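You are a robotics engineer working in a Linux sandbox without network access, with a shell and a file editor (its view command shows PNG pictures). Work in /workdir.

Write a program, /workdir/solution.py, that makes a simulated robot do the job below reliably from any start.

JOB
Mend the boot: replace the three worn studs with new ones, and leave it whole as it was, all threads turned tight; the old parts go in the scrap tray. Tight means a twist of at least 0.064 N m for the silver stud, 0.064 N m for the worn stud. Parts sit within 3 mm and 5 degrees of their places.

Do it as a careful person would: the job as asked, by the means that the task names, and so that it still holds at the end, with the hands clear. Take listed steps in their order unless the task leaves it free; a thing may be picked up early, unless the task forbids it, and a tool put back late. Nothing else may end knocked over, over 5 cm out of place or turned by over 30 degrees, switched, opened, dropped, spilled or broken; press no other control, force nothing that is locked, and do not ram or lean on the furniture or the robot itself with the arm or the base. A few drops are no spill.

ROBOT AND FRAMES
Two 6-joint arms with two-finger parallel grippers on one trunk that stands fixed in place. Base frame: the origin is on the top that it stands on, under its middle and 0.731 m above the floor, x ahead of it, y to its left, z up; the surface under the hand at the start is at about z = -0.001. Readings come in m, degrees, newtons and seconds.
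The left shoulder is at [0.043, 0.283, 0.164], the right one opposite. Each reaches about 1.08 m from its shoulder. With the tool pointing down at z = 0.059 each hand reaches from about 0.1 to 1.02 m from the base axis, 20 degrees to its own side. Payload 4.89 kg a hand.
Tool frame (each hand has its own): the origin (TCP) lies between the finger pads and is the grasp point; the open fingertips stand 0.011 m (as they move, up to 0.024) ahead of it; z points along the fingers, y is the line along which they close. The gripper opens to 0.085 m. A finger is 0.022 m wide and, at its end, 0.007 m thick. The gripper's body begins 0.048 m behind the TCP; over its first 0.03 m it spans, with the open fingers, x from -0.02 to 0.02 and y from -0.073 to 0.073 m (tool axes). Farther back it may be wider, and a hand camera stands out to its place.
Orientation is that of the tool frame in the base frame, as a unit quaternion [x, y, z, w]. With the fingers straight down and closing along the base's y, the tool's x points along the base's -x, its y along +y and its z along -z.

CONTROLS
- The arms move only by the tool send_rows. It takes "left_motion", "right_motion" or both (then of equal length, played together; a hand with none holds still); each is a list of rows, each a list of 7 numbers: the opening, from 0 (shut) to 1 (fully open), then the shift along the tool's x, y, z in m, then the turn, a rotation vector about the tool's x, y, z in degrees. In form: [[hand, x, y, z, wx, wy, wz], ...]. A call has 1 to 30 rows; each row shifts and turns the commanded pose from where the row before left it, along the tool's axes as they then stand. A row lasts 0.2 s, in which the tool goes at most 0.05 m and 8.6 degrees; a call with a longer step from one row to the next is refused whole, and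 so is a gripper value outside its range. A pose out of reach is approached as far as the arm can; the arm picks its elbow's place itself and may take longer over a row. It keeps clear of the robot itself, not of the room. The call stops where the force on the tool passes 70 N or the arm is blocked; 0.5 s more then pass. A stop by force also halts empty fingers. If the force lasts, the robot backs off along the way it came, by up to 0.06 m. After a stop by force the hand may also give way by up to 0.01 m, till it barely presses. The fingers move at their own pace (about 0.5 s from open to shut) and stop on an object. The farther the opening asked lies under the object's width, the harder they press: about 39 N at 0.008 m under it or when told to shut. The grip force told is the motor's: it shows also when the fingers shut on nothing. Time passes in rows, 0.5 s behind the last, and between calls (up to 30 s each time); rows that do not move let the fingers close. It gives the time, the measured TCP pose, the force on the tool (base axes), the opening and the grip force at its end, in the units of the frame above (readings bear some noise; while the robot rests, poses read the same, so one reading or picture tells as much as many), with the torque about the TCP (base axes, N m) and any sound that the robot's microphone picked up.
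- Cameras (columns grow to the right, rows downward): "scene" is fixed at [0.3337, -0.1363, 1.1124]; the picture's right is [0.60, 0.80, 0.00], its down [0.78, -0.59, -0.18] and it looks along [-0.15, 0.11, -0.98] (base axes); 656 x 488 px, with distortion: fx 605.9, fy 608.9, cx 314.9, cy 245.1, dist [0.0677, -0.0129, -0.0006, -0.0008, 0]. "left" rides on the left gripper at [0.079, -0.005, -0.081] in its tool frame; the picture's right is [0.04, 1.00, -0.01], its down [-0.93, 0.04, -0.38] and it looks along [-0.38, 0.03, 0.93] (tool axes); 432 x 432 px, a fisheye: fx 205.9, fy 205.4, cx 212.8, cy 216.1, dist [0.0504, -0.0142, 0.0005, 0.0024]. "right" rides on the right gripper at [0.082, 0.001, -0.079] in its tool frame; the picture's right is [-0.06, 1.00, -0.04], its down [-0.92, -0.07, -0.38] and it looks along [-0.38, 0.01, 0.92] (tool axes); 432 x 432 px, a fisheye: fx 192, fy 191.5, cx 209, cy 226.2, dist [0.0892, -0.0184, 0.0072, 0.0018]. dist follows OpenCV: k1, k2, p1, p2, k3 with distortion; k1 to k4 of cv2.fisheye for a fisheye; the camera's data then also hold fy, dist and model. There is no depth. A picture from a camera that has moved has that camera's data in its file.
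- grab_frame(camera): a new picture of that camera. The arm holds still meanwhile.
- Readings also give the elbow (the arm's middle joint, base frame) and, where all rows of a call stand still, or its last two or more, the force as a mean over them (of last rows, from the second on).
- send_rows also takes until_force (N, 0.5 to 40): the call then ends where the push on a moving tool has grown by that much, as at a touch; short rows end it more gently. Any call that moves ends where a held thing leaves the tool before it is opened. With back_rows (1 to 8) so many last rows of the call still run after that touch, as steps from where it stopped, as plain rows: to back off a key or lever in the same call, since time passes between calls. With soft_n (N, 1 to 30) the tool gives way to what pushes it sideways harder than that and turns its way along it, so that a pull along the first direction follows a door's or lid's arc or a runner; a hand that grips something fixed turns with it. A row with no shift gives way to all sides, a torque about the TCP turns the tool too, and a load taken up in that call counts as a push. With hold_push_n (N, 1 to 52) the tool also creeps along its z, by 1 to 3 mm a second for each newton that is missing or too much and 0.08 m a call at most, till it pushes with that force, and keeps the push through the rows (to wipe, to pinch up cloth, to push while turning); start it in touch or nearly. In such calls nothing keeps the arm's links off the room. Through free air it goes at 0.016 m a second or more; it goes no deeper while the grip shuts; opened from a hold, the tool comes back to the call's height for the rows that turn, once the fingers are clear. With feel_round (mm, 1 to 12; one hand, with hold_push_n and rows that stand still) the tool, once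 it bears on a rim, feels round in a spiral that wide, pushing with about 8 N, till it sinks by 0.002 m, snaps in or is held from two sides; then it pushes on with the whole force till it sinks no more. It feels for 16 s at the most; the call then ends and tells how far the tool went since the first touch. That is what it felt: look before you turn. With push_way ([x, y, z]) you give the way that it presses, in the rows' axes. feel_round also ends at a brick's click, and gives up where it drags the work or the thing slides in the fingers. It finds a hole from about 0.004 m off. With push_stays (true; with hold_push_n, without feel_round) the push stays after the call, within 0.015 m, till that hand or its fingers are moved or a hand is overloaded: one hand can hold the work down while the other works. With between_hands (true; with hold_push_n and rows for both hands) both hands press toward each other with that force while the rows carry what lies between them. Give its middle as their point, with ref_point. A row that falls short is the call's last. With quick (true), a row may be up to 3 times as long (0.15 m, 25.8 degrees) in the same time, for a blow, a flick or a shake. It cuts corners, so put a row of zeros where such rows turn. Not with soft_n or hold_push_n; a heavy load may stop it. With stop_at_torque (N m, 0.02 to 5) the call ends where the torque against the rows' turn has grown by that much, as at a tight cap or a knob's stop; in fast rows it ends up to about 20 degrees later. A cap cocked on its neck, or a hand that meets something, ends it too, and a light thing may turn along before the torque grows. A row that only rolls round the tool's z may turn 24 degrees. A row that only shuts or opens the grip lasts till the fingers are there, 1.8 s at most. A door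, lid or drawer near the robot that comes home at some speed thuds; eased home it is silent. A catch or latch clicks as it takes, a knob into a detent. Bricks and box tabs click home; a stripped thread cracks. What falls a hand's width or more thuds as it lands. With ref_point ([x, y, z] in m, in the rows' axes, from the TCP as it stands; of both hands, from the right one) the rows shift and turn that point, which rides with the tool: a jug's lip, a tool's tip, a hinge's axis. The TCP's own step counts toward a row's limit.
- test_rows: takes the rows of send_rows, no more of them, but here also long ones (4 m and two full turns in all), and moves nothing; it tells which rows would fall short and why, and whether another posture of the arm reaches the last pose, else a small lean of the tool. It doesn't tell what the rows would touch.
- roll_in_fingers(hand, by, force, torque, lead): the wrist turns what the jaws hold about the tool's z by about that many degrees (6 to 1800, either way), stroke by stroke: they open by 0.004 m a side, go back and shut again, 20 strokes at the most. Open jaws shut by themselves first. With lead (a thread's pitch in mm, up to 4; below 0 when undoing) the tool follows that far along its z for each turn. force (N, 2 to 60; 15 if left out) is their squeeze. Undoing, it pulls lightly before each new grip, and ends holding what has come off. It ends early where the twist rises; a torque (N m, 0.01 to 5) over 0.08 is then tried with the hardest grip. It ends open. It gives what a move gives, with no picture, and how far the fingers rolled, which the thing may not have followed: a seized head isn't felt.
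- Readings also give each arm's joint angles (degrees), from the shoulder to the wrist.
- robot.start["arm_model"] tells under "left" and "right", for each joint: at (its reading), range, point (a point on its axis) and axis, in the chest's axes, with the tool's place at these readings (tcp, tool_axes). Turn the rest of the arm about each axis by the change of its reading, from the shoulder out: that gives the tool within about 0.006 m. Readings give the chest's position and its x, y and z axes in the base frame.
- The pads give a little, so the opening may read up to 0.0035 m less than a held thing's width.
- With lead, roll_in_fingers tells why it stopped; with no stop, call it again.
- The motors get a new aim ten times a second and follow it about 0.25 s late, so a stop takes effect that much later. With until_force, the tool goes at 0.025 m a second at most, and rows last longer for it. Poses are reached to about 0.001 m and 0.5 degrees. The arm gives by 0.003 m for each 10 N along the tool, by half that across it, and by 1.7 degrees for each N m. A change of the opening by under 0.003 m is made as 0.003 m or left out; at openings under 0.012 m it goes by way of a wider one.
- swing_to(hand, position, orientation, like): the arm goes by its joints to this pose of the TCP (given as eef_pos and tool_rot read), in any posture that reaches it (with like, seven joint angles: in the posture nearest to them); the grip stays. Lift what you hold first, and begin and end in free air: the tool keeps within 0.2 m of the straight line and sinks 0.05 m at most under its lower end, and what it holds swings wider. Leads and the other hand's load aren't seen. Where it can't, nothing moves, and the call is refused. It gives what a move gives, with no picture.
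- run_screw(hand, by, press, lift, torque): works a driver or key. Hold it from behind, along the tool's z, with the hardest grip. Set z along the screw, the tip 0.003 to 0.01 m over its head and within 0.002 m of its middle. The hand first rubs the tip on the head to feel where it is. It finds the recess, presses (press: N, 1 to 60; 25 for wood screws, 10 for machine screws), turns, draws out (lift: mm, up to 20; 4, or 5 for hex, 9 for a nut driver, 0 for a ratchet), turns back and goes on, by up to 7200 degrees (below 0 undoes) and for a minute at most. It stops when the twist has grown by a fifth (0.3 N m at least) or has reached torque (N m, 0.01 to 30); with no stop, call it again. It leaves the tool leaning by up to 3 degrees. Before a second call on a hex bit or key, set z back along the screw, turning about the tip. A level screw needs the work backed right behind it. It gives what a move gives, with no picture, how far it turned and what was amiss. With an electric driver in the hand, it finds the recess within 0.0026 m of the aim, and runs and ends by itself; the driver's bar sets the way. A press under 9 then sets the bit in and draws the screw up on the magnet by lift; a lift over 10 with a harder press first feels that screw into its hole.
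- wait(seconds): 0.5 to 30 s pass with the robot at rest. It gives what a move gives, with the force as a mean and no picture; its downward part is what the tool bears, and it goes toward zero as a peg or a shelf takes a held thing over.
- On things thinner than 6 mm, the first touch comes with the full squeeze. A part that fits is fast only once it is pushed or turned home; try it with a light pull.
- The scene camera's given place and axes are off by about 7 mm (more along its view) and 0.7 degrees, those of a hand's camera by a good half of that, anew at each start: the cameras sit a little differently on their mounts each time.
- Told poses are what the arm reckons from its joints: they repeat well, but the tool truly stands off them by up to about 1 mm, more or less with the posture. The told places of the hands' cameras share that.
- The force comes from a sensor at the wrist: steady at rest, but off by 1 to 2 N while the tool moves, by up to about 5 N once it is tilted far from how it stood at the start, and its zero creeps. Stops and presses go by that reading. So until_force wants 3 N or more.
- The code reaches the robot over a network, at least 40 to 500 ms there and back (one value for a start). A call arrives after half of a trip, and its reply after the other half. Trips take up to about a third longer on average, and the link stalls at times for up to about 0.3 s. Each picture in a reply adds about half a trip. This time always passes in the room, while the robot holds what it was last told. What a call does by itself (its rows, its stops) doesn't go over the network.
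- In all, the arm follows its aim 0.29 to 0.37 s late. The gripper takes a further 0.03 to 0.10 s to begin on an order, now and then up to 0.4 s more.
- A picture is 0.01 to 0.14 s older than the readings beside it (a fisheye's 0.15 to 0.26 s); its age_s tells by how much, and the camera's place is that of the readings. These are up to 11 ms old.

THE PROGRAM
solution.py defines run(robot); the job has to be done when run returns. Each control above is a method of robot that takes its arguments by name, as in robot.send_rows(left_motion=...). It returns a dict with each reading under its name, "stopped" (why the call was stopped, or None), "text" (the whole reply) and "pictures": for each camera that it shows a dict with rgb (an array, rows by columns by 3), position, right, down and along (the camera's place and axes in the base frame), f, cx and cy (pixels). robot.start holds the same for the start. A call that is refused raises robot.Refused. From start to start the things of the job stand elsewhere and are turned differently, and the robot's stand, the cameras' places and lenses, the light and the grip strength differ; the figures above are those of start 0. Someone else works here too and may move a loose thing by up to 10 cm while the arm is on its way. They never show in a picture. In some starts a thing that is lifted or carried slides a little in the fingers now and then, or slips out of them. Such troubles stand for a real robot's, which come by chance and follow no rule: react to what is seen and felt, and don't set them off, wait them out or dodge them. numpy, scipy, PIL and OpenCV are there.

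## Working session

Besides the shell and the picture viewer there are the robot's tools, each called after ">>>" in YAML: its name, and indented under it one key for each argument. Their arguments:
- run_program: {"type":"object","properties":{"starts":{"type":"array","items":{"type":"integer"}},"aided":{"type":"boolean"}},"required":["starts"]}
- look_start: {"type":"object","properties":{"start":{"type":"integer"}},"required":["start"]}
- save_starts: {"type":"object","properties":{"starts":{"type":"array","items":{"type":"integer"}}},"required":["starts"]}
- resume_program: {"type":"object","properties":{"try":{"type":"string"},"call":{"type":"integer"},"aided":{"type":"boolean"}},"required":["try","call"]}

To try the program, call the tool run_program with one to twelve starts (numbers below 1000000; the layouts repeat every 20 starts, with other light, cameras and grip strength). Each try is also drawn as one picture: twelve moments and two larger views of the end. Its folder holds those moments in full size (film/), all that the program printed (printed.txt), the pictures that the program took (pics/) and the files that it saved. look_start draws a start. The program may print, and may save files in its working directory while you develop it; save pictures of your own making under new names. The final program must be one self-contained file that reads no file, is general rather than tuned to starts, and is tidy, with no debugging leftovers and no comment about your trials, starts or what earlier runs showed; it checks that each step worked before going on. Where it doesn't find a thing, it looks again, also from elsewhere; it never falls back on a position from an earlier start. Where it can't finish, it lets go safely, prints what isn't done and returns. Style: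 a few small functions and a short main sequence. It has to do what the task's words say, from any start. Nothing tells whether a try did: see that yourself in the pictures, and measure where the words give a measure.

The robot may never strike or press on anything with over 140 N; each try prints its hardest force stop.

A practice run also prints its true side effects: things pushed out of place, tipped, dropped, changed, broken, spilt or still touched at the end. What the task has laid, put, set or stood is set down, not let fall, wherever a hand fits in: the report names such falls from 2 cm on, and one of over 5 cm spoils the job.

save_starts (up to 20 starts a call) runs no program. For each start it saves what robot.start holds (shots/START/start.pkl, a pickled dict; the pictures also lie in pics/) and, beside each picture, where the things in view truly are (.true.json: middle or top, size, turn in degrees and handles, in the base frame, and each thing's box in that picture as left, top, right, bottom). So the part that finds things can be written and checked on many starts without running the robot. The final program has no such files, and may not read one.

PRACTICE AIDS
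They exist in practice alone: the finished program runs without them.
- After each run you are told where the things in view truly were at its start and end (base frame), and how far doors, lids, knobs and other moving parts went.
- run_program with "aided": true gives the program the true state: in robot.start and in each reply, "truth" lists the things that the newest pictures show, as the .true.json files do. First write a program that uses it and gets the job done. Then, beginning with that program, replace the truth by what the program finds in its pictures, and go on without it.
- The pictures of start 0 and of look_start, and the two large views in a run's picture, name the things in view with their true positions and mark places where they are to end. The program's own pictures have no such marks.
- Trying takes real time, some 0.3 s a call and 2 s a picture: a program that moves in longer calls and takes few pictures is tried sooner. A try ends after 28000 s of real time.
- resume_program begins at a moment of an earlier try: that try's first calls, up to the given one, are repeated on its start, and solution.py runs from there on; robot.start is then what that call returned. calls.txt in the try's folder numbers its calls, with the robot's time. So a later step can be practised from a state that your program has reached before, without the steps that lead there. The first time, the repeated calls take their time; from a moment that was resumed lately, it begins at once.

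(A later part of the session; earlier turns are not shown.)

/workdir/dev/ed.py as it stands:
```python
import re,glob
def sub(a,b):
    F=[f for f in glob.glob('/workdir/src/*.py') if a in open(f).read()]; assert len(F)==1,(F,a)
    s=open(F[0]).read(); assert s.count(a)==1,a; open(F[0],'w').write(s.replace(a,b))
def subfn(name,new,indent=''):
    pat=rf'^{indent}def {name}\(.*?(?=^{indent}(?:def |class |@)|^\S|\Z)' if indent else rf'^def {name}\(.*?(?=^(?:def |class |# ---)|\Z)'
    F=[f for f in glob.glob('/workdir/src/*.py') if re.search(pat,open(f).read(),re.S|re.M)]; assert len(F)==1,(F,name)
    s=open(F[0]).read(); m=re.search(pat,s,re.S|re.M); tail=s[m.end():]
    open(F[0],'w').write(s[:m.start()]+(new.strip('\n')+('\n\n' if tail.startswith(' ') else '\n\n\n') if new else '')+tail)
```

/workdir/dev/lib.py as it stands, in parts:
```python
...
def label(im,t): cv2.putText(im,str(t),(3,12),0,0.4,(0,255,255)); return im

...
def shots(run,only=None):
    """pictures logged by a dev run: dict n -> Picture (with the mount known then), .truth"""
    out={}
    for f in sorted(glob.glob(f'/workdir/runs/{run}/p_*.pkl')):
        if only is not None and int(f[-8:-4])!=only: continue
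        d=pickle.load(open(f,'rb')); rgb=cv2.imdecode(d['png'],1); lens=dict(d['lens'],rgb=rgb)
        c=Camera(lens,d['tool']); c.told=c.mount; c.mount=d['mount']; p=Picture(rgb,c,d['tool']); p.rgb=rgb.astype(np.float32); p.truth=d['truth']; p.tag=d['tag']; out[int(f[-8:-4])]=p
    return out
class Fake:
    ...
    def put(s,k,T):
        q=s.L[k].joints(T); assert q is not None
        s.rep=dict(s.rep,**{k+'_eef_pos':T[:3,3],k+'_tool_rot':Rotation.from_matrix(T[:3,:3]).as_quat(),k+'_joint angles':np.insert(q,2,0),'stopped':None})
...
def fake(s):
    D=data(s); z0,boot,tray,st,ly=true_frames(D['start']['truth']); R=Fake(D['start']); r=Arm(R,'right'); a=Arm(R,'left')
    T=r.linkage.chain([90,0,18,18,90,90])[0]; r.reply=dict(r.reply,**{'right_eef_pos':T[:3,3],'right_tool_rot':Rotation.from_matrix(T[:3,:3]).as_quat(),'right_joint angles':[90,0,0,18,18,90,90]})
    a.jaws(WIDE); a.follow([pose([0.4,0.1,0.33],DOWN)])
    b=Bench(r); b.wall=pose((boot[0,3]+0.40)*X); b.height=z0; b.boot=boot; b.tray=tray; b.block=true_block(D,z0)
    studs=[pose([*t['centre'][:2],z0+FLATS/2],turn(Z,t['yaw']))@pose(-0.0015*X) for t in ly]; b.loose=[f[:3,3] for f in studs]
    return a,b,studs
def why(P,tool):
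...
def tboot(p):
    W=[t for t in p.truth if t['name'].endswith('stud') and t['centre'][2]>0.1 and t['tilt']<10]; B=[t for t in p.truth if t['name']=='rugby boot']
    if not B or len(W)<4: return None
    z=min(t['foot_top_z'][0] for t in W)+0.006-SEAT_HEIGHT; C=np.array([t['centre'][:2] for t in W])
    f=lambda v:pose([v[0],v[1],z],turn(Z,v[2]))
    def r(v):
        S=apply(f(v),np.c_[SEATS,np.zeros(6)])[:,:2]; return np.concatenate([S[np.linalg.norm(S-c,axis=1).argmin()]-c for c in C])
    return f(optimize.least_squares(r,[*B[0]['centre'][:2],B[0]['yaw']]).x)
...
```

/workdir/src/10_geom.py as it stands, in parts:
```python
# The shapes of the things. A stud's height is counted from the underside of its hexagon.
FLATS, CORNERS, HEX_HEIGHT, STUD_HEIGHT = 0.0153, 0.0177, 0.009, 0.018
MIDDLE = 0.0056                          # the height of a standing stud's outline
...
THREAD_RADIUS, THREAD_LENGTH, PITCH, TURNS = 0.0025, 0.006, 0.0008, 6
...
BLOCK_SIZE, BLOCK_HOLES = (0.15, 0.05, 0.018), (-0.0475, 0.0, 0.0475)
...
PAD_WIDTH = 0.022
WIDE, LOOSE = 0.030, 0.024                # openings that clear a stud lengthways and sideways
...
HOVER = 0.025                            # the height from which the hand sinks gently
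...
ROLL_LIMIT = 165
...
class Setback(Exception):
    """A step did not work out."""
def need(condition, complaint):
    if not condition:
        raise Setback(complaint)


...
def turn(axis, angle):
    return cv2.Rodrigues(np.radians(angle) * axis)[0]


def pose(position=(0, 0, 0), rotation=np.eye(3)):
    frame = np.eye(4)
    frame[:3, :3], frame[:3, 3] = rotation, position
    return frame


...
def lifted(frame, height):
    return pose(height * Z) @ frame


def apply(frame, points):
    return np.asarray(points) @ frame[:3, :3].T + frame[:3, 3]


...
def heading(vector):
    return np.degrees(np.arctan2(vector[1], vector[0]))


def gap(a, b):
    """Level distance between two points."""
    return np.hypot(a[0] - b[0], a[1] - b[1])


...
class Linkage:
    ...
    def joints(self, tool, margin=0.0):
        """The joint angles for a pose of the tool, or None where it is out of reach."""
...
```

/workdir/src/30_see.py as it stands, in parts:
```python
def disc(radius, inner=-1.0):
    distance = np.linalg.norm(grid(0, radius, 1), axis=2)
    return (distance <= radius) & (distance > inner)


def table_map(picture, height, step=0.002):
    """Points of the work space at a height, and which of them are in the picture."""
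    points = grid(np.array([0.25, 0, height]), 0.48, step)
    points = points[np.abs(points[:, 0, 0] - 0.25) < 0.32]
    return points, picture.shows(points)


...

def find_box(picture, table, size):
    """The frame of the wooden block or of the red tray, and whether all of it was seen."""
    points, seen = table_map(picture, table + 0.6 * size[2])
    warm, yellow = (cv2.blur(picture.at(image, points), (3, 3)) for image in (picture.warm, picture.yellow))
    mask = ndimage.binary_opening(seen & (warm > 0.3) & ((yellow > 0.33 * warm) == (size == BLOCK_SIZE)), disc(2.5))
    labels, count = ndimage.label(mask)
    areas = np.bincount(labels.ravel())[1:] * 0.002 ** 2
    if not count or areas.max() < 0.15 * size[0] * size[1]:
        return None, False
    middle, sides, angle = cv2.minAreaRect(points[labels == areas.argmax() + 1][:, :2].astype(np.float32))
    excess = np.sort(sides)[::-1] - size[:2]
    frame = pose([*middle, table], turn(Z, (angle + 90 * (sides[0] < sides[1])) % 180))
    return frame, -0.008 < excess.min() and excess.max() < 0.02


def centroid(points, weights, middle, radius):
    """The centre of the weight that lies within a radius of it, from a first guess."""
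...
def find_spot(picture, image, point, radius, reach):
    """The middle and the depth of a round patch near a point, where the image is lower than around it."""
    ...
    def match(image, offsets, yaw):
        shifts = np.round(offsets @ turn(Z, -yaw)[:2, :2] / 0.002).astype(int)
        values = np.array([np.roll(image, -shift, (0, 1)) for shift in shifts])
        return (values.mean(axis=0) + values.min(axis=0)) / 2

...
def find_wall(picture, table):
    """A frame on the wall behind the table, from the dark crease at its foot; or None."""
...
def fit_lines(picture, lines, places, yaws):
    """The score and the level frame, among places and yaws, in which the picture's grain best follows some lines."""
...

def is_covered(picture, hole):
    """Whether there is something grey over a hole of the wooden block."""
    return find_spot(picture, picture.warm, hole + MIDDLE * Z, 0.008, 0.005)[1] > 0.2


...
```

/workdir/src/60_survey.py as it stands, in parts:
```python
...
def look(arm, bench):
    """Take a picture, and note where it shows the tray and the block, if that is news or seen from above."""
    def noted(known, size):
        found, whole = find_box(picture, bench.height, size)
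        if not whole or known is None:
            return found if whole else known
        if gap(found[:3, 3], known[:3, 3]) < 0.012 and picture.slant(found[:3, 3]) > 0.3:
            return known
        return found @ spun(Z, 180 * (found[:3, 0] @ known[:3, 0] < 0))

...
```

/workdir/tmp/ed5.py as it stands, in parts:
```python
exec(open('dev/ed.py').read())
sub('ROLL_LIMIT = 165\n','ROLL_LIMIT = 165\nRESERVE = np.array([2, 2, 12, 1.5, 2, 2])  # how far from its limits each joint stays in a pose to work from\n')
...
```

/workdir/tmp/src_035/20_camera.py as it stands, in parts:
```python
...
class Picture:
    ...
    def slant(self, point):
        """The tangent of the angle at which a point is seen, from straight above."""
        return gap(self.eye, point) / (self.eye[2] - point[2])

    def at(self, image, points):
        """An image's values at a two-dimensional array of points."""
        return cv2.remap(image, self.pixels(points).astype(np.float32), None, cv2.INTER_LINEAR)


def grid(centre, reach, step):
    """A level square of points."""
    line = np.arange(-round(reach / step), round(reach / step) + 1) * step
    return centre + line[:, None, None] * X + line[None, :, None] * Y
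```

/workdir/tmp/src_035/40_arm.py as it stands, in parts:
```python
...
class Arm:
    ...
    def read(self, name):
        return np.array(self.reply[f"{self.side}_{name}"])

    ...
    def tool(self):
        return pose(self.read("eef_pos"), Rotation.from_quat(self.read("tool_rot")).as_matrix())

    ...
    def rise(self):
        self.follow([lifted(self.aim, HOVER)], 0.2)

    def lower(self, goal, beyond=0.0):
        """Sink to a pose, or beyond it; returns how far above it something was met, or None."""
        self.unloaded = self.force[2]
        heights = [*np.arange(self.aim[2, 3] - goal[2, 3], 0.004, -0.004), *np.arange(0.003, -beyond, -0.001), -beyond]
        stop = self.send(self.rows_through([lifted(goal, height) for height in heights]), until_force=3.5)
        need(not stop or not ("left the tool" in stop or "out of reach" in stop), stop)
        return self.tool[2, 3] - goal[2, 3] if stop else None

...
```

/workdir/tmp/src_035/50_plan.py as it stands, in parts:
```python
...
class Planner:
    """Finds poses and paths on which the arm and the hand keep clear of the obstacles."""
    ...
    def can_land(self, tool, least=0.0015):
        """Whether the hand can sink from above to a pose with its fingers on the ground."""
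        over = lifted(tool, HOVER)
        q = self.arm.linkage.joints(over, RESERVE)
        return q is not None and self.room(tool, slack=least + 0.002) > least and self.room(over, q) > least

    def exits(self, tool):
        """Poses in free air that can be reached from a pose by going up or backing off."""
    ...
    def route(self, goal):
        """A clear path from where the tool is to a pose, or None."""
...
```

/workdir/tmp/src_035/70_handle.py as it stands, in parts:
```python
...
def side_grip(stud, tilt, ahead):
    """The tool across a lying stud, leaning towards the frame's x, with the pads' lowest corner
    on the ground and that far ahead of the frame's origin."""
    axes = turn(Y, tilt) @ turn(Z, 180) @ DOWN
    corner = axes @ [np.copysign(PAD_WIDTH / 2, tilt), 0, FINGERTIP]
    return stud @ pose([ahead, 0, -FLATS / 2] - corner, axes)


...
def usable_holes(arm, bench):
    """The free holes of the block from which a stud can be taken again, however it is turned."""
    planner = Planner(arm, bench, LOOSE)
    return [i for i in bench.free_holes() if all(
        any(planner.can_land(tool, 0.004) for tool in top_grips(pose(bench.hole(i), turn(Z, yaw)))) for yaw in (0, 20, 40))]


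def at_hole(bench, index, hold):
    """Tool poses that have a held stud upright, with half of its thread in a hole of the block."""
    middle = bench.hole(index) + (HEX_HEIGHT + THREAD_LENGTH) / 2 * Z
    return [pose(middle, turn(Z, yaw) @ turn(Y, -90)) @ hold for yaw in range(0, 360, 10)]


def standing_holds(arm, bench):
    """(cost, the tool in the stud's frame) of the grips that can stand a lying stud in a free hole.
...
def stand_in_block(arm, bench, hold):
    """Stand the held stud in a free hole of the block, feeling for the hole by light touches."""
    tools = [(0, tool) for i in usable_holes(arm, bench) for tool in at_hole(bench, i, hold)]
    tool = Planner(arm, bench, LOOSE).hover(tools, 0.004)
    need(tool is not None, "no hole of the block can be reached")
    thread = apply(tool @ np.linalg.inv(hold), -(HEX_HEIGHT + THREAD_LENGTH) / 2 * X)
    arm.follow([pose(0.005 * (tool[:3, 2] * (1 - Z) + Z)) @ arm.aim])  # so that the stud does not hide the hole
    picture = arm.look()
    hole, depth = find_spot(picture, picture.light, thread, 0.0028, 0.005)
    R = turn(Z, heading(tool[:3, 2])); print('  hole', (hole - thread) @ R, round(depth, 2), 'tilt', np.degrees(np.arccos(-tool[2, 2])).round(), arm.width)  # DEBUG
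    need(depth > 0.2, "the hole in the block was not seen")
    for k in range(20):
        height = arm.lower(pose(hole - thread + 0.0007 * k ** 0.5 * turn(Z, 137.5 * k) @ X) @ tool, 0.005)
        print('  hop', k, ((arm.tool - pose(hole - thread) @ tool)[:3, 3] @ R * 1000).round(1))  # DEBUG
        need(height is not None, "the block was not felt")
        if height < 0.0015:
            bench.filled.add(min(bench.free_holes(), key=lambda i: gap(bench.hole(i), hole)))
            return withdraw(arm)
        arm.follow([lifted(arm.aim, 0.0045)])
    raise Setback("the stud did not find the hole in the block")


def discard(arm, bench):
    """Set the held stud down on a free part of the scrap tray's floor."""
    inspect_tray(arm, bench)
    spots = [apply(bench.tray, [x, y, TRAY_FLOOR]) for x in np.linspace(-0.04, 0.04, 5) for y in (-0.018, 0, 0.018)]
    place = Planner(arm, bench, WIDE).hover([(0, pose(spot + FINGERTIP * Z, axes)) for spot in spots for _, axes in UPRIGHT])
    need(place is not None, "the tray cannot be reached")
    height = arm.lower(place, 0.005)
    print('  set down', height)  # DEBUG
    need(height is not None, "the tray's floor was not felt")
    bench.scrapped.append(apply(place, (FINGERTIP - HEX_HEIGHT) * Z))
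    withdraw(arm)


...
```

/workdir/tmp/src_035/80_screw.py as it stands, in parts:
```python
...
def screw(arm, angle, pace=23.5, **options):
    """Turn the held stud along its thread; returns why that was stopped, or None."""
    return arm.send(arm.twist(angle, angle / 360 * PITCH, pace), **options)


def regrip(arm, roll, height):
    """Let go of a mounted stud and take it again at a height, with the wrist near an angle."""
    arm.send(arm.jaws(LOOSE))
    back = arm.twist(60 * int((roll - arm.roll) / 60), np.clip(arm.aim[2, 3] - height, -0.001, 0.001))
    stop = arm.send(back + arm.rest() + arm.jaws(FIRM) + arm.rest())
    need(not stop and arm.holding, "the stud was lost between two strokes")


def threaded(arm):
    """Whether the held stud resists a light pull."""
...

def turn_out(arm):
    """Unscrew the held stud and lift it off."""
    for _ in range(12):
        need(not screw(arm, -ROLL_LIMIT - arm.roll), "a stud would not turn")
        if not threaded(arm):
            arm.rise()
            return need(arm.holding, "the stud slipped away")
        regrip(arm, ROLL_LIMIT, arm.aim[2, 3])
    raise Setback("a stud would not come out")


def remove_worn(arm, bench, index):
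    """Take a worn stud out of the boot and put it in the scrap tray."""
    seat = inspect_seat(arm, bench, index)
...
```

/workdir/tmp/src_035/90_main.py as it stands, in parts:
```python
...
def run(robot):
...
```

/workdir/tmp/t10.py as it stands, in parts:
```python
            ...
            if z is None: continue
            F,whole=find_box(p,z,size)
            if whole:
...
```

View /workdir/tmp/a.png

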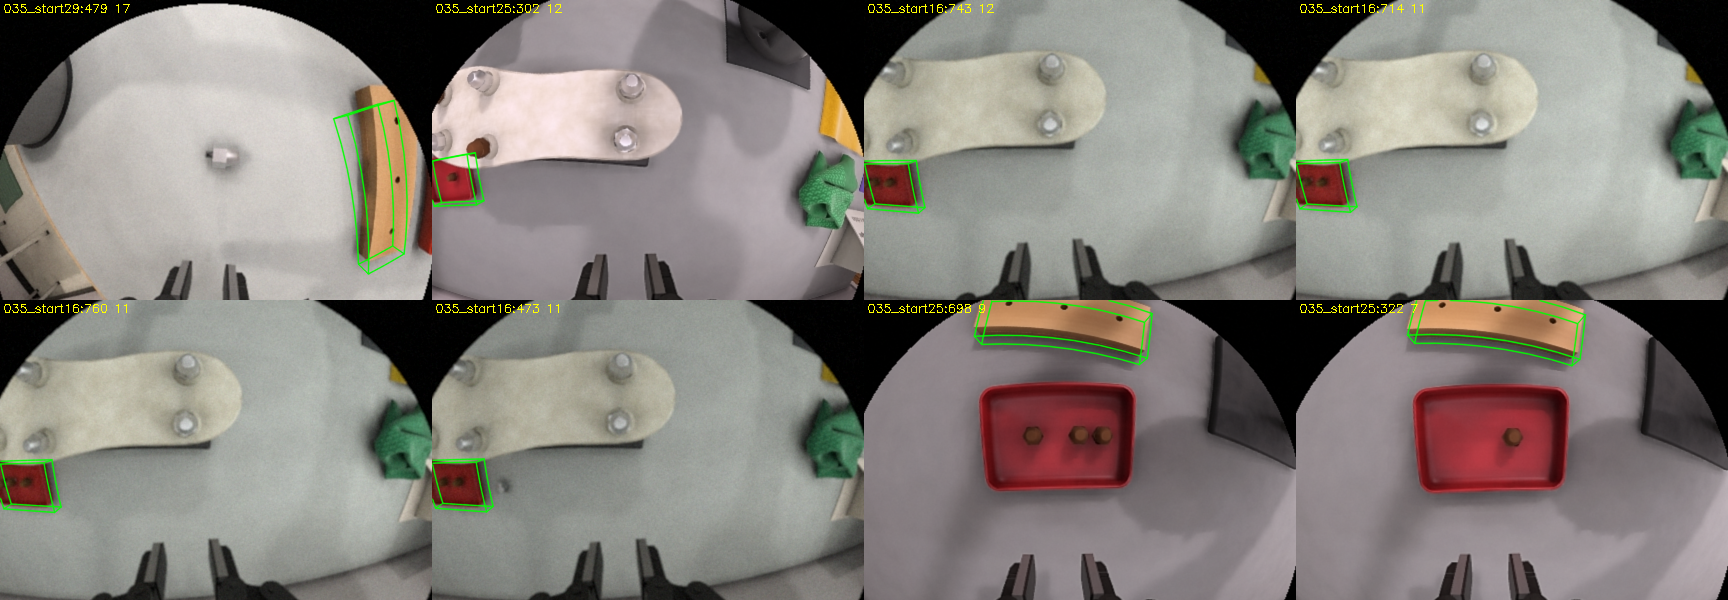

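```bash
cd /workdir && cat > tmp/h1.py <<'E'
import re,glob,collections,sys
S=collections.defaultdict(lambda:[0,0.,0,0])
for f in sorted(glob.glob(f'runs/{sys.argv[1]}/log.txt')):
    kind=None
    for l in open(f):
        m=re.match(r'  pick ([\d.]+) yaw (\S+) cost ([\d.]+)',l)
        if m: kind=('stand' if float(m[3])<1 else 'carry',round(float(m[1])/5)*5); t0=None; continue
        m=re.match(r'  #(\d+) t=([\d.]+)/.* p=\[(.*?)\].* w=([\d.]+) gf=([\d.]+)',l)
        if m and kind:
            t,w,g=float(m[2]),float(m[4]),float(m[5])
            if t0 is None:
                if g<4: kind=None; continue
                t0,w0=t,w; kind=kind+('corner' if w>0.0165 else 'flat',); S[kind][0]+=1; tl=t; continue
            S[kind][1]+=t-tl; tl=t
            if 'left the tool' in l: S[kind][3]+=1; print(f[5:-8],m[1],kind,'out',round(t-t0,1),m[3],w0); kind=None
            elif g<4: kind=None
            elif abs(w-w0)>0.001: S[kind][2]+=1; print(f[5:-8],m[1],kind,'roll',round(t-t0,1),m[3],w0,w); kind=None
for k in sorted(S): print(k,[round(x) for x in S[k]])
E
python3 tmp/h1.py '0[23]*'; grep -l 'left the tool' runs/0[23]*/log.txt | tr '\n' ' '
```

```text
025_start6 125 ('stand', 20, 'corner') out 2.5 0.109, -0.1238, 0.1096 0.0175
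026_start9 105 ('stand', 20, 'corner') out 3.4 0.2281, -0.3284, 0.138 0.0176
026_start9 460 ('stand', 60, 'corner') out 1.5 0.4468, -0.0151, 0.0455 0.0176
027_start1 364 ('carry', 0, 'corner') out 10.6 0.1332, -0.2695, 0.0677 0.0176
034_start12 378 ('stand', 25, 'corner') out 6.0 0.1327, -0.2236, 0.0889 0.0176
034_start12 483 ('carry', 30, 'corner') roll 9.1 0.3701, -0.0972, 0.0447 0.0211 0.0154
035_start16 407 ('stand', 30, 'corner') roll 8.8 0.2344, -0.369, 0.1629 0.0177 0.0152
035_start21 226 ('carry', 0, 'corner') roll 1.7 0.1777, -0.3387, 0.0403 0.0213 0.0192
035_start21 248 ('stand', 30, 'corner') roll 20.0 0.2209, -0.291, 0.0345 0.0177 0.0156
035_start25 236 ('stand', 25, 'corner') roll 13.3 0.2321, -0.232, 0.0568 0.0175 0.0152
035_start29 361 ('stand', 25, 'corner') roll 8.9 0.2807, -0.1838, 0.1527 0.0176 0.0154
035_start31 288 ('stand', 25, 'corner') roll 11.1 0.1998, -0.1583, 0.0562 0.0177 0.0155
035_start33 236 ('stand', 25, 'corner') out 4.5 0.1287, -0.1379, 0.0822 0.0177
('carry', 0, 'corner') [71, 697, 1, 1]
('carry', 0, 'flat') [5, 73, 0, 0]
('carry', 15, 'corner') [24, 230, 0, 0]
('carry', 30, 'corner') [8, 82, 1, 0]
('carry', 45, 'corner') [2, 20, 0, 0]
('stand', 20, 'corner') [79, 1754, 0, 2]
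('stand', 25, 'corner') [18, 313, 3, 2]
('stand', 30, 'corner') [15, 288, 2, 0]
('stand', 60, 'corner') [1, 2, 0, 1]
runs/021_start6/log.txt runs/023_start0/log.txt runs/023_start10/log.txt runs/023_start17/log.txt runs/023_start2/log.txt runs/023_start22/log.txt runs/025_start6/log.txt runs/026_start9/log.txt runs/027_start1/log.txt runs/027_start11/log.txt runs/027_start19/log.txt runs/034_start12/log.txt runs/034_start7/log.txt runs/035_start23/log.txt runs/035_start33/log.txt runs/035_start38/log.txt 
```

```bash
cd /workdir && cat > tmp/f1.py <<'E'
exec(open('dev/lib.py').read())
for s in range(20):
    a,b,studs=fake(s); b.filled=set(); b.loose=[]; P=Planner(a,b,LOOSE); H=usable_holes(a,b); out=[]
    for tilt in (10,15,20,25,30):
        ahead = PAD_WIDTH * np.cos(np.radians(tilt)) - (HEX_HEIGHT + THREAD_LENGTH) / 2
        hold = side_grip(pose(), tilt, ahead)
        T=[t for i in H for t in at_hole(b,i,hold)]
        out.append(f'{tilt}:{sum(P.can_land(t,0.009) for t in T)}/{sum(P.can_land(t,0.004) for t in T)}')
        if tilt==20: hs=sorted({round(heading(t[:3,2])) for t in T if P.can_land(t,0.004)}); T20=T
    print(s,b.block[:2,3].round(2),H,*out,hs)
    if s in (16,9):
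        for t in T20[36:72:2]: print('     ',round(heading(t[:3,2])),why(P,lifted(t,0.012)))
E
python3 tmp/f1.py
```

```text
0 [ 0.25 -0.19] [0, 1, 2] 10:0/0 15:0/0 20:2/5 25:12/15 30:30/31 [-170, 130, 150, 170, 180]
1 [ 0.21 -0.25] [0, 1, 2] 10:0/0 15:0/0 20:0/2 25:6/9 30:13/14 [-170, -160]
2 [ 0.2  -0.21] [0, 1, 2] 10:0/0 15:0/0 20:2/6 25:12/13 30:22/25 [120, 130, 150, 160, 170, 180]
3 [ 0.19 -0.26] [0, 1, 2] 10:0/0 15:0/0 20:3/3 25:4/7 30:15/16 [160, 170, 180]
4 [ 0.27 -0.28] [0, 1, 2] 10:0/0 15:0/0 20:0/2 25:5/7 30:11/11 [-160, 180]
5 [ 0.22 -0.18] [1, 2] 10:0/0 15:0/0 20:0/1 25:8/8 30:17/21 [-170]
6 [ 0.19 -0.18] [0, 1, 2] 10:0/0 15:0/0 20:0/5 25:12/14 30:30/33 [100, 110, 150, 170, 180]
7 [ 0.23 -0.17] [0, 1, 2] 10:0/0 15:0/0 20:0/4 25:10/17 30:33/33 [-170, -160, 160, 180]
8 [ 0.2 -0.2] [1, 2] 10:0/0 15:0/0 20:0/0 25:6/9 30:14/15 []
9 [ 0.26 -0.22] [0, 1, 2] 10:0/0 15:0/0 20:0/3 25:7/9 30:19/21 [-160, -150, 180]
      0 ik
      20 ik
      40 -82mm link25 vs [0.066 0.066 0.151]
      60 -55mm link24 vs [0.066 0.066 0.151]
      80 ik
      100 ik
      120 ik
      140 ik
      160 10mm hand[-0.05  0.02 -0.12] vs [0.065 0.002 0.012]
      180 3mm hand[-0.05  0.02 -0.09] vs [0.002 0.045 0.012]
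      -160 12mm hand[-0.05 -0.02 -0.09] vs [0.002 0.045 0.012]
      -140 ik
      -120 ik
      -100 ik
      -80 ik
      -60 ik
      -40 ik
      -20 ik
10 [ 0.14 -0.26] [0, 1, 2] 10:0/0 15:0/0 20:0/0 25:5/9 30:17/17 []
11 [ 0.22 -0.15] [1, 2] 10:0/0 15:0/0 20:0/2 25:6/11 30:23/23 [-170, 140]
12 [ 0.19 -0.18] [0, 1, 2] 10:0/0 15:0/0 20:0/1 25:5/11 30:28/32 [150]
13 [ 0.21 -0.18] [0, 1, 2] 10:0/0 15:0/0 20:0/2 25:8/12 30:23/26 [-160, 140]
14 [ 0.22 -0.19] [0, 1, 2] 10:0/0 15:0/0 20:0/4 25:8/13 30:32/33 [-170, -150, 160]
15 [ 0.16 -0.19] [0, 1, 2] 10:0/0 15:0/0 20:1/4 25:11/15 30:29/32 [20, 110, 150, 160]
16 [ 0.25 -0.35] [0, 1, 2] 10:0/0 15:0/0 20:0/0 25:2/3 30:5/6 []
      0 ik
      20 -105mm hand[ 0.   0.  -0.2] vs [0.066 0.066 0.151]
      40 ik
      60 ik
      80 ik
      100 ik
      120 ik
      140 ik
      160 ik
      180 ik
      -160 11mm hand[-0.05  0.02 -0.09] vs [0.065 0.002 0.012]
      -140 ik
      -120 ik
      -100 ik
      -80 ik
      -60 ik
      -40 ik
      -20 ik
17 [ 0.27 -0.27] [0, 1, 2] 10:0/0 15:0/0 20:0/0 25:3/6 30:10/12 []
18 [ 0.19 -0.16] [0, 1, 2] 10:0/0 15:0/0 20:2/8 25:14/17 30:30/33 [-150, 20, 110, 120, 130, 140, 150, 160]
19 [ 0.27 -0.19] [0, 1, 2] 10:0/0 15:0/0 20:0/0 25:9/15 30:30/31 []
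```

```bash
cd /workdir && for d in runs/03[45]*; do echo "${d#runs/} mouth $(grep '  mouth' $d/log.txt | awk '{printf "%.1f ", $2*1000}') set $(grep '  set down' $d/log.txt | awk '{printf "%.1f ", $3*1000}') tilts $(grep '  hole' $d/log.txt | sed 's/.*tilt//' | awk '{printf "%d/%.1f ", 90-$1, $2*1000}')"; done; for r in 035_start23 035_start38 034_start7; do grep -B5 'left the tool' runs/$r/log.txt | cut -c1-220 | head -7; echo; done
```

```text
034_start1 mouth -1.7 0.4 -1.2  set 7.7 6.6 2.9  tilts 30/17.6 30/17.6 
034_start12 mouth -0.3 -1.1 1.2  set 7.6 5.3 5.9  tilts 20/17.6 20/17.6 
034_start16 mouth 0.2 -0.3  set 2.5 4.0  tilts 30/17.7 30/17.7 
034_start3 mouth 0.4 -0.7 -0.1  set 8.8 6.6 9.1  tilts 20/17.6 20/17.6 
034_start4 mouth -0.4 -0.6 -1.0  set 6.4 8.4 6.4  tilts 30/17.7 30/17.7 
034_start6 mouth 0.5 0.1 1.2  set 6.3 5.8 6.9  tilts 25/17.5 25/17.5 
034_start7 mouth -1.0 -1.0 -0.5  set 10.3 3.3 1.4  tilts 25/17.7 20/17.7 
034_start8 mouth -0.3 -1.0 -0.6  set 6.2 7.8 7.0  tilts 25/17.7 30/17.7 
035_start16 mouth -0.4 3.5 -0.6  set 10.6 9.2 3.8  tilts 30/17.7 30/15.2 30/17.7 
035_start20 mouth -0.2 -0.3 0.3  set 8.5 1.8 6.4  tilts 20/17.6 20/17.6 
035_start21 mouth 1.8 -0.6 -0.8  set 8.4 1.8 2.4  tilts 30/17.7 30/17.7 
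035_start23 mouth -0.3 -0.1 -0.5  set 7.4 8.6 2.6  tilts 20/17.2 20/17.6 20/17.6 
035_start25 mouth -0.7 0.7 -1.3  set 3.2 5.9 9.2  tilts 25/15.2 25/17.5 25/17.5 
035_start29 mouth -0.6 -0.5 -0.4  set 5.6 8.5 11.0  tilts 25/17.6 25/15.4 30/17.6 25/17.6 
035_start30 mouth 1.5 -0.5 -0.8  set 8.5 10.4 9.4  tilts 25/17.6 30/17.6 
035_start31 mouth -0.3 0.0 -0.8  set 7.0 5.0 4.4  tilts 25/15.5 25/17.7 
035_start33 mouth -0.3  set 1.1  tilts 
035_start34 mouth  set  tilts 
035_start38 mouth 0.0 0.9 -0.6  set 5.9 3.6 3.4  tilts 20/17.6 20/17.6 
035_start39 mouth -0.1 0.3  set 6.4 2.5  tilts 30/17.5 
  new [0.0004 0.0038 0.009 ] 0.65 0.02
  #437 t=935.5/843 l8  p=[0.1745, -0.3022, 0.0652] F=[0.41, 0.02, 0.27] Tz=0.0 w=0.024 gf=0.0 j6=158.2
  #438 t=938.4/844 l10 {'until_force': 3.5} p=[0.1747, -0.3019, 0.0406] F=[-0.1, 0.2, 0.2] Tz=0.01 w=0.024 gf=0.1 j6=158.2
  #439 t=940.8/846 l3  p=[0.1747, -0.3019, 0.0407] F=[-0.17, 0.23, 0.43] Tz=0.02 w=0.0152 gf=23.2 j6=158.2
  #440 t=942.3/848 l3  p=[0.1744, -0.302, 0.0654] F=[0.3, 0.1, -0.3] Tz=-0.01 w=0.0152 gf=22.3 j6=158.2
  #442 t=945.3/850 l19  p=[0.2049, -0.1888, 0.1515] F=[0.5, 0.0, -0.3] Tz=-0.01 w=0.0084 gf=0.0 j6=162.4 STOP >> stopped in row 10 (left hand): the held thing left the tool; the commanded pose is now the measured one
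Setback: stopped in row 10 (left hand): the held thing left the tool; the commanded pose is now the measured one

  #360 t=616.7/556 l1  p=[0.2976, 0.0668, 0.1734] F=[0.23, 0.5, 0.13] Tz=0.02 w=0.0244 gf=0.0 j6=165.6
  #361 t=621.5/559 l18  p=[0.2973, 0.066, 0.1757] F=[0.08, 0.3, 2.52] Tz=0.02 w=0.0136 gf=17.6 j6=-134.8
  #362 t=624.8/564 l13  p=[0.2977, 0.0668, 0.177] F=[0.8, 2.2, 5.2] Tz=0.0 w=0.0132 gf=16.8 j6=164.7
  #363 t=626.1/566 l3  p=[0.2978, 0.0668, 0.1812] F=[1.52, 2.01, 2.22] Tz=0.02 w=0.0104 gf=20.4 j6=164.8
  pull 1.6 0.0042
  #364 t=627.0/567 l3  p=[0.2969, 0.0662, 0.1963] F=[0.2, 0.1, -0.3] Tz=0.01 w=0.0088 gf=0.1 j6=164.9 STOP >> stopped in row 3 (left hand): the held thing left the tool; the commanded pose is now the measured one
Setback: stopped in row 3 (left hand): the held thing left the tool; the commanded pose is now the measured one

  #281 t=507.6/447 l1  p=[0.2952, 0.0618, 0.1744] F=[1.32, -0.16, -0.91] Tz=-0.02 w=0.0244 gf=0.0 j6=165.2
  #282 t=512.4/450 l18  p=[0.295, 0.0615, 0.1757] F=[-0.05, 0.58, 1.96] Tz=-0.04 w=0.0136 gf=17.5 j6=-135.1
  #283 t=515.7/455 l13  p=[0.2953, 0.0617, 0.1766] F=[-0.4, 1.5, 5.3] Tz=-0.03 w=0.0136 gf=17.2 j6=164.8
  #284 t=517.7/457 l3  p=[0.2953, 0.0618, 0.18] F=[0.55, 0.62, 0.16] Tz=-0.02 w=0.0107 gf=18.0 j6=164.9
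  pull 0.6 0.0034
  #285 t=518.7/458 l3  p=[0.2957, 0.0615, 0.1987] F=[0.5, 0.5, -0.3] Tz=-0.03 w=0.0087 gf=0.0 j6=164.9 STOP >> stopped in row 3 (left hand): the held thing left the tool; the commanded pose is now the measured one
Setback: stopped in row 3 (left hand): the held thing left the tool; the commanded pose is now the measured one
```

```bash
cd /workdir && grep -B42 'left the tool' runs/035_start38/log.txt | cut -c1-150 | sed 's/t=[0-9./]* //' | head -43; grep -B2 'set down' runs/035_start38/log.txt | cut -c1-150
```

```text
  #327 l1  p=[0.2014, -0.1708, 0.0295] F=[-2.63, 2.21, -1.22] Tz=0.08 w=0.0244 gf=0.0 j6=6.0
  #328 l3  p=[0.2011, -0.1707, 0.0547] F=[-2.6, 2.2, -2.2] Tz=0.04 w=0.0244 gf=0.0 j6=6.0
STATE ['tight', 'fitted', 'fitted', 'worn', 'worn', 'fitted'] {1} 1
  #330 l15  p=[0.3401, -0.0006, 0.2128] F=[0.05, -0.28, -0.33] Tz=0.01 w=0.0244 gf=0.1 j6=-18.8
  #332 picture inspect_seat/remove_worn
  seat 3 0.88 [0.0001 0.0007 0.009 ] 30 0.0 True
  #334 l23  p=[0.2972, 0.0664, 0.1912] F=[0.58, -0.32, 0.61] Tz=0.03 w=0.0244 gf=0.1 j6=-150.1
  #335 l10 {'until_force': 3.5} p=[0.2974, 0.0662, 0.1663] F=[0.5, -0.2, 1.1] Tz=0.01 w=0.0244 gf=0.0 j6=-150.1
  #336 l3  p=[0.2974, 0.0662, 0.1663] F=[0.74, -0.19, 1.12] Tz=0.01 w=0.0152 gf=25.0 j6=-150.1
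  #337 l14  p=[0.2979, 0.0669, 0.1671] F=[2.7, 2.2, 0.1] Tz=0.01 w=0.0152 gf=25.3 j6=165.2
  #338 l3  p=[0.2979, 0.0669, 0.1672] F=[5.27, 1.27, -7.09] Tz=0.02 w=0.0152 gf=25.4 j6=165.4
  pull -7.7 0.0001
  #339 l1  p=[0.2979, 0.0669, 0.1672] F=[4.2, 2.3, -2.6] Tz=0.02 w=0.0152 gf=24.6 j6=165.4
  #340 l1  p=[0.2979, 0.0669, 0.1672] F=[0.89, 0.15, 0.18] Tz=0.02 w=0.0244 gf=0.0 j6=165.5
  #341 l18  p=[0.2973, 0.0661, 0.1683] F=[0.39, -1.2, 0.06] Tz=0.02 w=0.0152 gf=25.5 j6=-134.8
  #342 l13  p=[0.298, 0.0665, 0.1689] F=[2.7, 2.0, -0.2] Tz=0.0 w=0.0152 gf=25.4 j6=164.9
  #343 l3  p=[0.298, 0.0665, 0.1689] F=[4.78, 0.71, -7.26] Tz=0.03 w=0.0152 gf=25.8 j6=165.0
  pull -7.9 0.0
  #344 l1  p=[0.298, 0.0665, 0.1689] F=[3.8, 1.8, -2.7] Tz=0.02 w=0.0152 gf=25.9 j6=165.0
  #345 l1  p=[0.298, 0.0665, 0.1689] F=[0.2, -0.02, 0.03] Tz=0.02 w=0.0244 gf=0.0 j6=165.2
  #346 l18  p=[0.2971, 0.066, 0.1698] F=[0.65, -0.39, -0.03] Tz=0.03 w=0.0152 gf=25.7 j6=-135.3
  #347 l13  p=[0.2978, 0.0667, 0.1703] F=[2.5, 2.9, -0.1] Tz=0.02 w=0.0152 gf=25.8 j6=165.2
  #348 l3  p=[0.2977, 0.0667, 0.1703] F=[4.21, 1.95, -5.14] Tz=0.02 w=0.0152 gf=25.5 j6=165.4
  pull -5.8 0.0
  #349 l1  p=[0.2977, 0.0667, 0.1703] F=[3.6, 2.6, -2.6] Tz=0.01 w=0.0152 gf=26.1 j6=165.4
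  #350 l1  p=[0.2977, 0.0667, 0.1703] F=[0.36, 0.61, -0.09] Tz=0.02 w=0.0244 gf=0.1 j6=165.5
  #351 l18  p=[0.2974, 0.0659, 0.1713] F=[0.35, -0.72, 0.22] Tz=0.02 w=0.0152 gf=25.3 j6=-135.1
  #352 l13  p=[0.2978, 0.0667, 0.1719] F=[3.2, 1.0, 0.2] Tz=0.01 w=0.0152 gf=25.6 j6=165.2
  #353 l3  p=[0.2977, 0.0667, 0.1719] F=[4.73, 0.7, -4.77] Tz=0.03 w=0.0152 gf=25.8 j6=165.4
  pull -5.4 0.0
  #354 l1  p=[0.2977, 0.0667, 0.1719] F=[4.3, 1.1, -2.4] Tz=0.02 w=0.0152 gf=25.6 j6=165.4
  #355 l1  p=[0.2978, 0.0667, 0.1719] F=[0.64, -0.6, 0.3] Tz=0.03 w=0.0244 gf=0.1 j6=165.6
  #356 l18  p=[0.2972, 0.0658, 0.1727] F=[0.27, -0.38, 0.12] Tz=0.03 w=0.0152 gf=25.5 j6=-135.0
  #357 l13  p=[0.2977, 0.0667, 0.1733] F=[1.1, 3.4, 1.2] Tz=0.01 w=0.0152 gf=25.1 j6=165.2
  #358 l3  p=[0.2976, 0.0667, 0.1734] F=[4.63, 0.75, -4.57] Tz=0.04 w=0.0152 gf=25.6 j6=165.3
  pull -5.2 0.0001
  #359 l1  p=[0.2976, 0.0668, 0.1734] F=[3.5, 2.9, -1.9] Tz=0.01 w=0.0152 gf=25.6 j6=165.4
  #360 l1  p=[0.2976, 0.0668, 0.1734] F=[0.23, 0.5, 0.13] Tz=0.02 w=0.0244 gf=0.0 j6=165.6
  #361 l18  p=[0.2973, 0.066, 0.1757] F=[0.08, 0.3, 2.52] Tz=0.02 w=0.0136 gf=17.6 j6=-134.8
  #362 l13  p=[0.2977, 0.0668, 0.177] F=[0.8, 2.2, 5.2] Tz=0.0 w=0.0132 gf=16.8 j6=164.7
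  #363 l3  p=[0.2978, 0.0668, 0.1812] F=[1.52, 2.01, 2.22] Tz=0.02 w=0.0104 gf=20.4 j6=164.8
  pull 1.6 0.0042
  #364 l3  p=[0.2969, 0.0662, 0.1963] F=[0.2, 0.1, -0.3] Tz=0.01 w=0.0088 gf=0.1 j6=164.9 STOP >> stopped in row 3 (left hand): the held t
  #156 t=243.9/215 l8  p=[0.3278, -0.1201, 0.0454] F=[0.81, 0.19, 0.12] Tz=0.01 w=0.0152 gf=26.1 j6=110.6
  #157 t=246.1/217 l15 {'until_force': 3.5} p=[0.328, -0.1202, 0.0265] F=[0.4, 0.2, 0.8] Tz=0.02 w=0.0152 gf=26.3 j6=110.6 STOP
  set down 0.005900752536162523
--
  #435 t=721.5/651 l11  p=[0.3208, -0.1588, 0.0453] F=[0.7, -0.2, 0.7] Tz=0.03 w=0.0152 gf=25.7 j6=113.8
  #436 t=724.0/653 l15 {'until_force': 3.5} p=[0.3212, -0.1592, 0.0242] F=[0.5, -0.1, 0.9] Tz=0.03 w=0.0152 gf=25.7 j6=113.8 STOP
  set down 0.003600752536162523
--
  #580 t=1005.9/933 l8  p=[0.3345, -0.1003, 0.0446] F=[0.0, -0.1, 0.3] Tz=0.02 w=0.0152 gf=26.0 j6=108.6
  #581 t=1008.2/935 l15 {'until_force': 3.5} p=[0.3348, -0.1, 0.024] F=[0.4, -0.2, 0.8] Tz=0.02 w=0.0152 gf=25.3 j6=108.6 STOP
  set down 0.003400752536162524
```

```bash
cd /workdir && cat > tmp/e.py <<'E'
exec(open('dev/ed.py').read())
sub("np.clip(arm.aim[2, 3] - height, -0.001, 0.001))","np.clip(arm.aim[2, 3] - height, -0.002, 0.002))")
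subfn('turn_out','''
def turn_out(arm):
    """Unscrew the held stud and lift it off."""
    height = arm.aim[2, 3]
    for _ in range(12):
        height += (ROLL_LIMIT + arm.roll) / 360 * PITCH
        need(not screw(arm, -ROLL_LIMIT - arm.roll), "a stud would not turn")
        if not threaded(arm):
            arm.rise()
            return need(arm.holding, "the stud slipped away")
        regrip(arm, ROLL_LIMIT, height)
    raise Setback("a stud would not come out")
''')
sub("height = arm.lower(place, 0.005)\n","height = arm.lower(lifted(place, 0.009), 0.014)\n")
subfn('find_box','''
def find_box(picture, table, size):
    """The frame of the wooden block or of the red tray, and whether all of it was seen."""
    points, seen = table_map(picture, table + 0.6 * size[2])
    warm, yellow = (cv2.blur(picture.at(image, points), (3, 3)) for image in (picture.warm, picture.yellow))
    mask = ndimage.binary_opening(seen & (warm > 0.3) & ((yellow > 0.33 * warm) == (size == BLOCK_SIZE)), disc(2.5))
    labels, count = ndimage.label(mask)
    areas = np.bincount(labels.ravel())[1:] * 0.002 ** 2
    if not count or areas.max() < 0.15 * size[0] * size[1]:
        return None, False
    patch = labels == areas.argmax() + 1
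    middle, sides, angle = cv2.minAreaRect(points[patch][:, :2].astype(np.float32))
    excess = np.sort(sides)[::-1] - size[:2]
    frame = pose([*middle, table], turn(Z, (angle + 90 * (sides[0] < sides[1])) % 180))
    return frame, -0.008 < excess.min() and excess.max() < 0.02 and np.sum(ndimage.binary_dilation(patch) & ~seen) < 15
''')
sub('''        if gap(found[:3, 3], known[:3, 3]) < 0.012 and picture.slant(found[:3, 3]) > 0.3:
''','''        slant = picture.slant(found[:3, 3])
        if slant > 0.3 and gap(found[:3, 3], known[:3, 3]) < 0.01 * (1 + slant):
''')
sub('''def is_covered(''','''def find_slide(picture, top):
    """How far the top of a stud that is held upright at a slant has slid from a point, along the fingers."""
    rim = [turn(Z, yaw) @ X * TOP_RADIUS for yaw in range(0, 361, 30)]
    way = turn(Z, heading(picture.tool[:3, 2])) @ X
    score, seen = fit_lines(picture, zip(rim, rim[1:]), grid(top, 0.006, 0.0002), [0])
    slide = (seen[:3, 3] - top) @ way
    print('  slide', round(score, 2), round(slide, 4))  # DEBUG
    return way * (0.0005 + slide * (score > 0.7 and abs(slide) > 0.0022))


def is_covered(''')
sub("FLATS, CORNERS, HEX_HEIGHT, STUD_HEIGHT = 0.0153, 0.0177, 0.009, 0.018","FLATS, CORNERS, HEX_HEIGHT, STUD_HEIGHT, TOP_RADIUS = 0.0153, 0.0177, 0.009, 0.018, 0.0042")
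sub('''    need(depth > 0.2, "the hole in the block was not seen")
''','''    need(depth > 0.2, "the hole in the block was not seen")
    thread += find_slide(picture, apply(picture.tool @ np.linalg.inv(tool), thread + (THREAD_LENGTH + STUD_HEIGHT) * Z))
''')
sub("hole, depth = find_spot(picture, picture.light, thread, 0.0028, 0.005)","hole, depth = find_spot(picture, picture.light, thread, 0.0028, 0.006)")
E
python3 tmp/e.py; grep -m1 -B12 'no hole' runs/035_start39/log.txt | cut -c1-170; n=$(grep -m1 -B1 'no hole' runs/035_start39/log.txt | head -1 | awk '{print substr($1,2)}'); grep -E "^ *($((n-4))|$((n-3))|$((n-2))|$((n-1))|$n|$((n+1))|$((n+2))|$((n+3)))\b" runs/035_start39/calls.txt | cut -c1-200
```

```text
  #213 picture examine/clear_away
  examine [ 0.2453 -0.299   0.0039] -17 0 0.83 0.04
  #215 t=381.7/334 l30  p=[0.2561, -0.3023, 0.048] F=[-0.1, -0.6, -0.1] Tz=-0.02 w=0.0244 gf=0.1 j6=-139.4
  #216 t=382.8/334 l2  p=[0.2562, -0.3023, 0.0479] F=[-0.02, -0.54, -0.11] Tz=-0.02 w=0.0244 gf=0.1 j6=-139.3
  #217 t=386.2/336 l17 {'until_force': 3.5} p=[0.2561, -0.3023, 0.0226] F=[-0.3, -0.4, 0.5] Tz=0.0 w=0.0244 gf=0.0 j6=-139.3 STOP
  pick 20.0 yaw -180 cost 0 touch 0.0003
  #218 t=388.2/338 l5  p=[0.2562, -0.3022, 0.0229] F=[-0.18, -0.54, 0.33] Tz=-0.02 w=0.0175 gf=24.5 j6=-139.3
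  width 0.0175
  #219 t=389.5/339 l3  p=[0.2562, -0.3022, 0.0474] F=[0.2, -0.7, -0.8] Tz=-0.03 w=0.0175 gf=24.7 j6=-139.3
  #221 t=396.5/344 l30  p=[0.328, -0.2162, 0.3424] F=[-0.5, -0.9, -0.5] Tz=-0.02 w=0.0175 gf=24.7 j6=-88.5
  #222 t=403.2/349 l30  p=[0.3705, -0.0144, 0.3237] F=[-0.4, -0.6, -0.1] Tz=0.0 w=0.0175 gf=24.1 j6=4.8
  #223 t=406.0/352 l10  p=[0.3605, 0.0503, 0.2991] F=[-0.2, -0.8, -0.5] Tz=0.0 w=0.0175 gf=24.8 j6=34.5
Setback: no hole of the block can be reached
219 389.5 s send_rows
220 389.7 s test_rows
221 396.5 s send_rows
222 403.2 s send_rows
223 406.0 s send_rows
224 407.4 s send_rows
225 408.7 s send_rows
226 409.0 s test_rows
```

```bash
cd /workdir && cat >> dev/lib.py <<'E'
def replay(run,upto):
    """fake arm and bench in the state known at a picture of a run"""
    s=int(run.split('start')[1]); a,b,_=fake(s%20); b.tray=b.block=None; b.loose=[]; b.filled=set(); got=False
    for n,p in shots(run).items():
        if n>upto: break
        t=tboot(p)
        if t is not None and not got: b.boot=t; b.height=t[2,3]; got=True
        a.look=lambda:p; look(a,b); last=p
        if p.tag.startswith('calibrate'):
            w=find_wall(p,b.height); b.wall=pose(0.6*X) if w is None else w
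    a.camera=last.camera; a.robot.put('left',last.tool); a.reply=a.robot.rep; a.aim=last.tool
    return a,b,last
E
cat > tmp/f2.py <<'E'
exec(open('dev/lib.py').read())
a,b,p=replay('035_start39',213); P=Planner(a,b,LOOSE); print(b.wall[:3,3],b.block[:3,3])
for c,hold in standing_holds(a,b)[:2]:
    print(c)
    for i in usable_holes(a,b):
        for t in at_hole(b,i,hold):
            if P.can_land(t,0.004):
                o=lifted(t,HOVER); print('  ',i,round(heading(t[:3,2])),P.can_land(t,0.009),a.linkage.joints(o).round(),why(P,o),[round(e[2,3],2) for e in P.exits(o)][-1:],P.route(o) is not None)
E
python3 tmp/f2.py | sed 's/np.float64//'
```

```text
[ 0.688  -0.1005 -0.004 ] [ 0.2678 -0.1911 -0.004 ]
0
   0 170 True [47. 71. 30. 36. 55. 15.] 8mm link16 vs [0.5 1.  0.5] [] False
0.1
   0 170 True [48. 66. 37. 43. 56. 18.] 22mm link16 vs [0.5 1.  0.5] [(0.21)] True
   0 180 False [46. 59. 51. 54. 50. 23.] 24mm link16 vs [0.5 1.  0.5] [(0.3)] True
   0 -150 True [40. 43. 87. 94. 31. 50.] 26mm hand[-0.01  0.02  0.02] vs [0.075 0.025 0.009] [(0.36)] True
   0 -140 False [ 39.  40.  98. 116.  27.  66.] 14mm link22 vs [0.012 0.012 0.012] [(0.36)] True
   1 150 True [51. 69. 31. 36. 71.  9.] 26mm hand[-0.01  0.02  0.02] vs [0.075 0.025 0.009] [(0.15)] True
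   1 -170 True [41. 48. 74. 69. 45. 28.] 26mm hand[-0.01  0.02  0.02] vs [0.075 0.025 0.009] [(0.36)] True
   1 -160 True [40. 43. 84. 80. 39. 36.] 26mm hand[-0.01  0.02  0.02] vs [0.075 0.025 0.009] [(0.36)] True
   1 -150 True [38. 39. 95. 95. 33. 46.] 17mm hand[ 0.    0.05 -0.07] vs [0.031 0.032 0.025] [(0.36)] True
   2 20 True [ 80.  40.  97. 116. 153. -66.] 25mm link22 vs [0.025 0.025 0.525] [(0.36)] True
   2 30 True [ 80.  43.  87.  95. 149. -50.] 15mm link5 vs [0.025 0.025 0.525] [(0.36)] True
   2 80 False [ 70.  63.  43.  44. 117. -14.] 11mm link5 vs [0.025 0.025 0.525] [(0.24)] True
   2 160 False [47. 56. 57. 51. 66. 12.] 26mm hand[-0.01  0.02  0.02] vs [0.075 0.025 0.009] [(0.33)] True
   2 170 False [44. 52. 65. 57. 59. 16.] 26mm hand[-0.01  0.02  0.02] vs [0.075 0.025 0.009] [(0.36)] True
   2 180 True [42. 47. 74. 64. 53. 21.] 20mm hand[ 0.    0.04 -0.05] vs [0.031 0.032 0.025] [(0.36)] True
```

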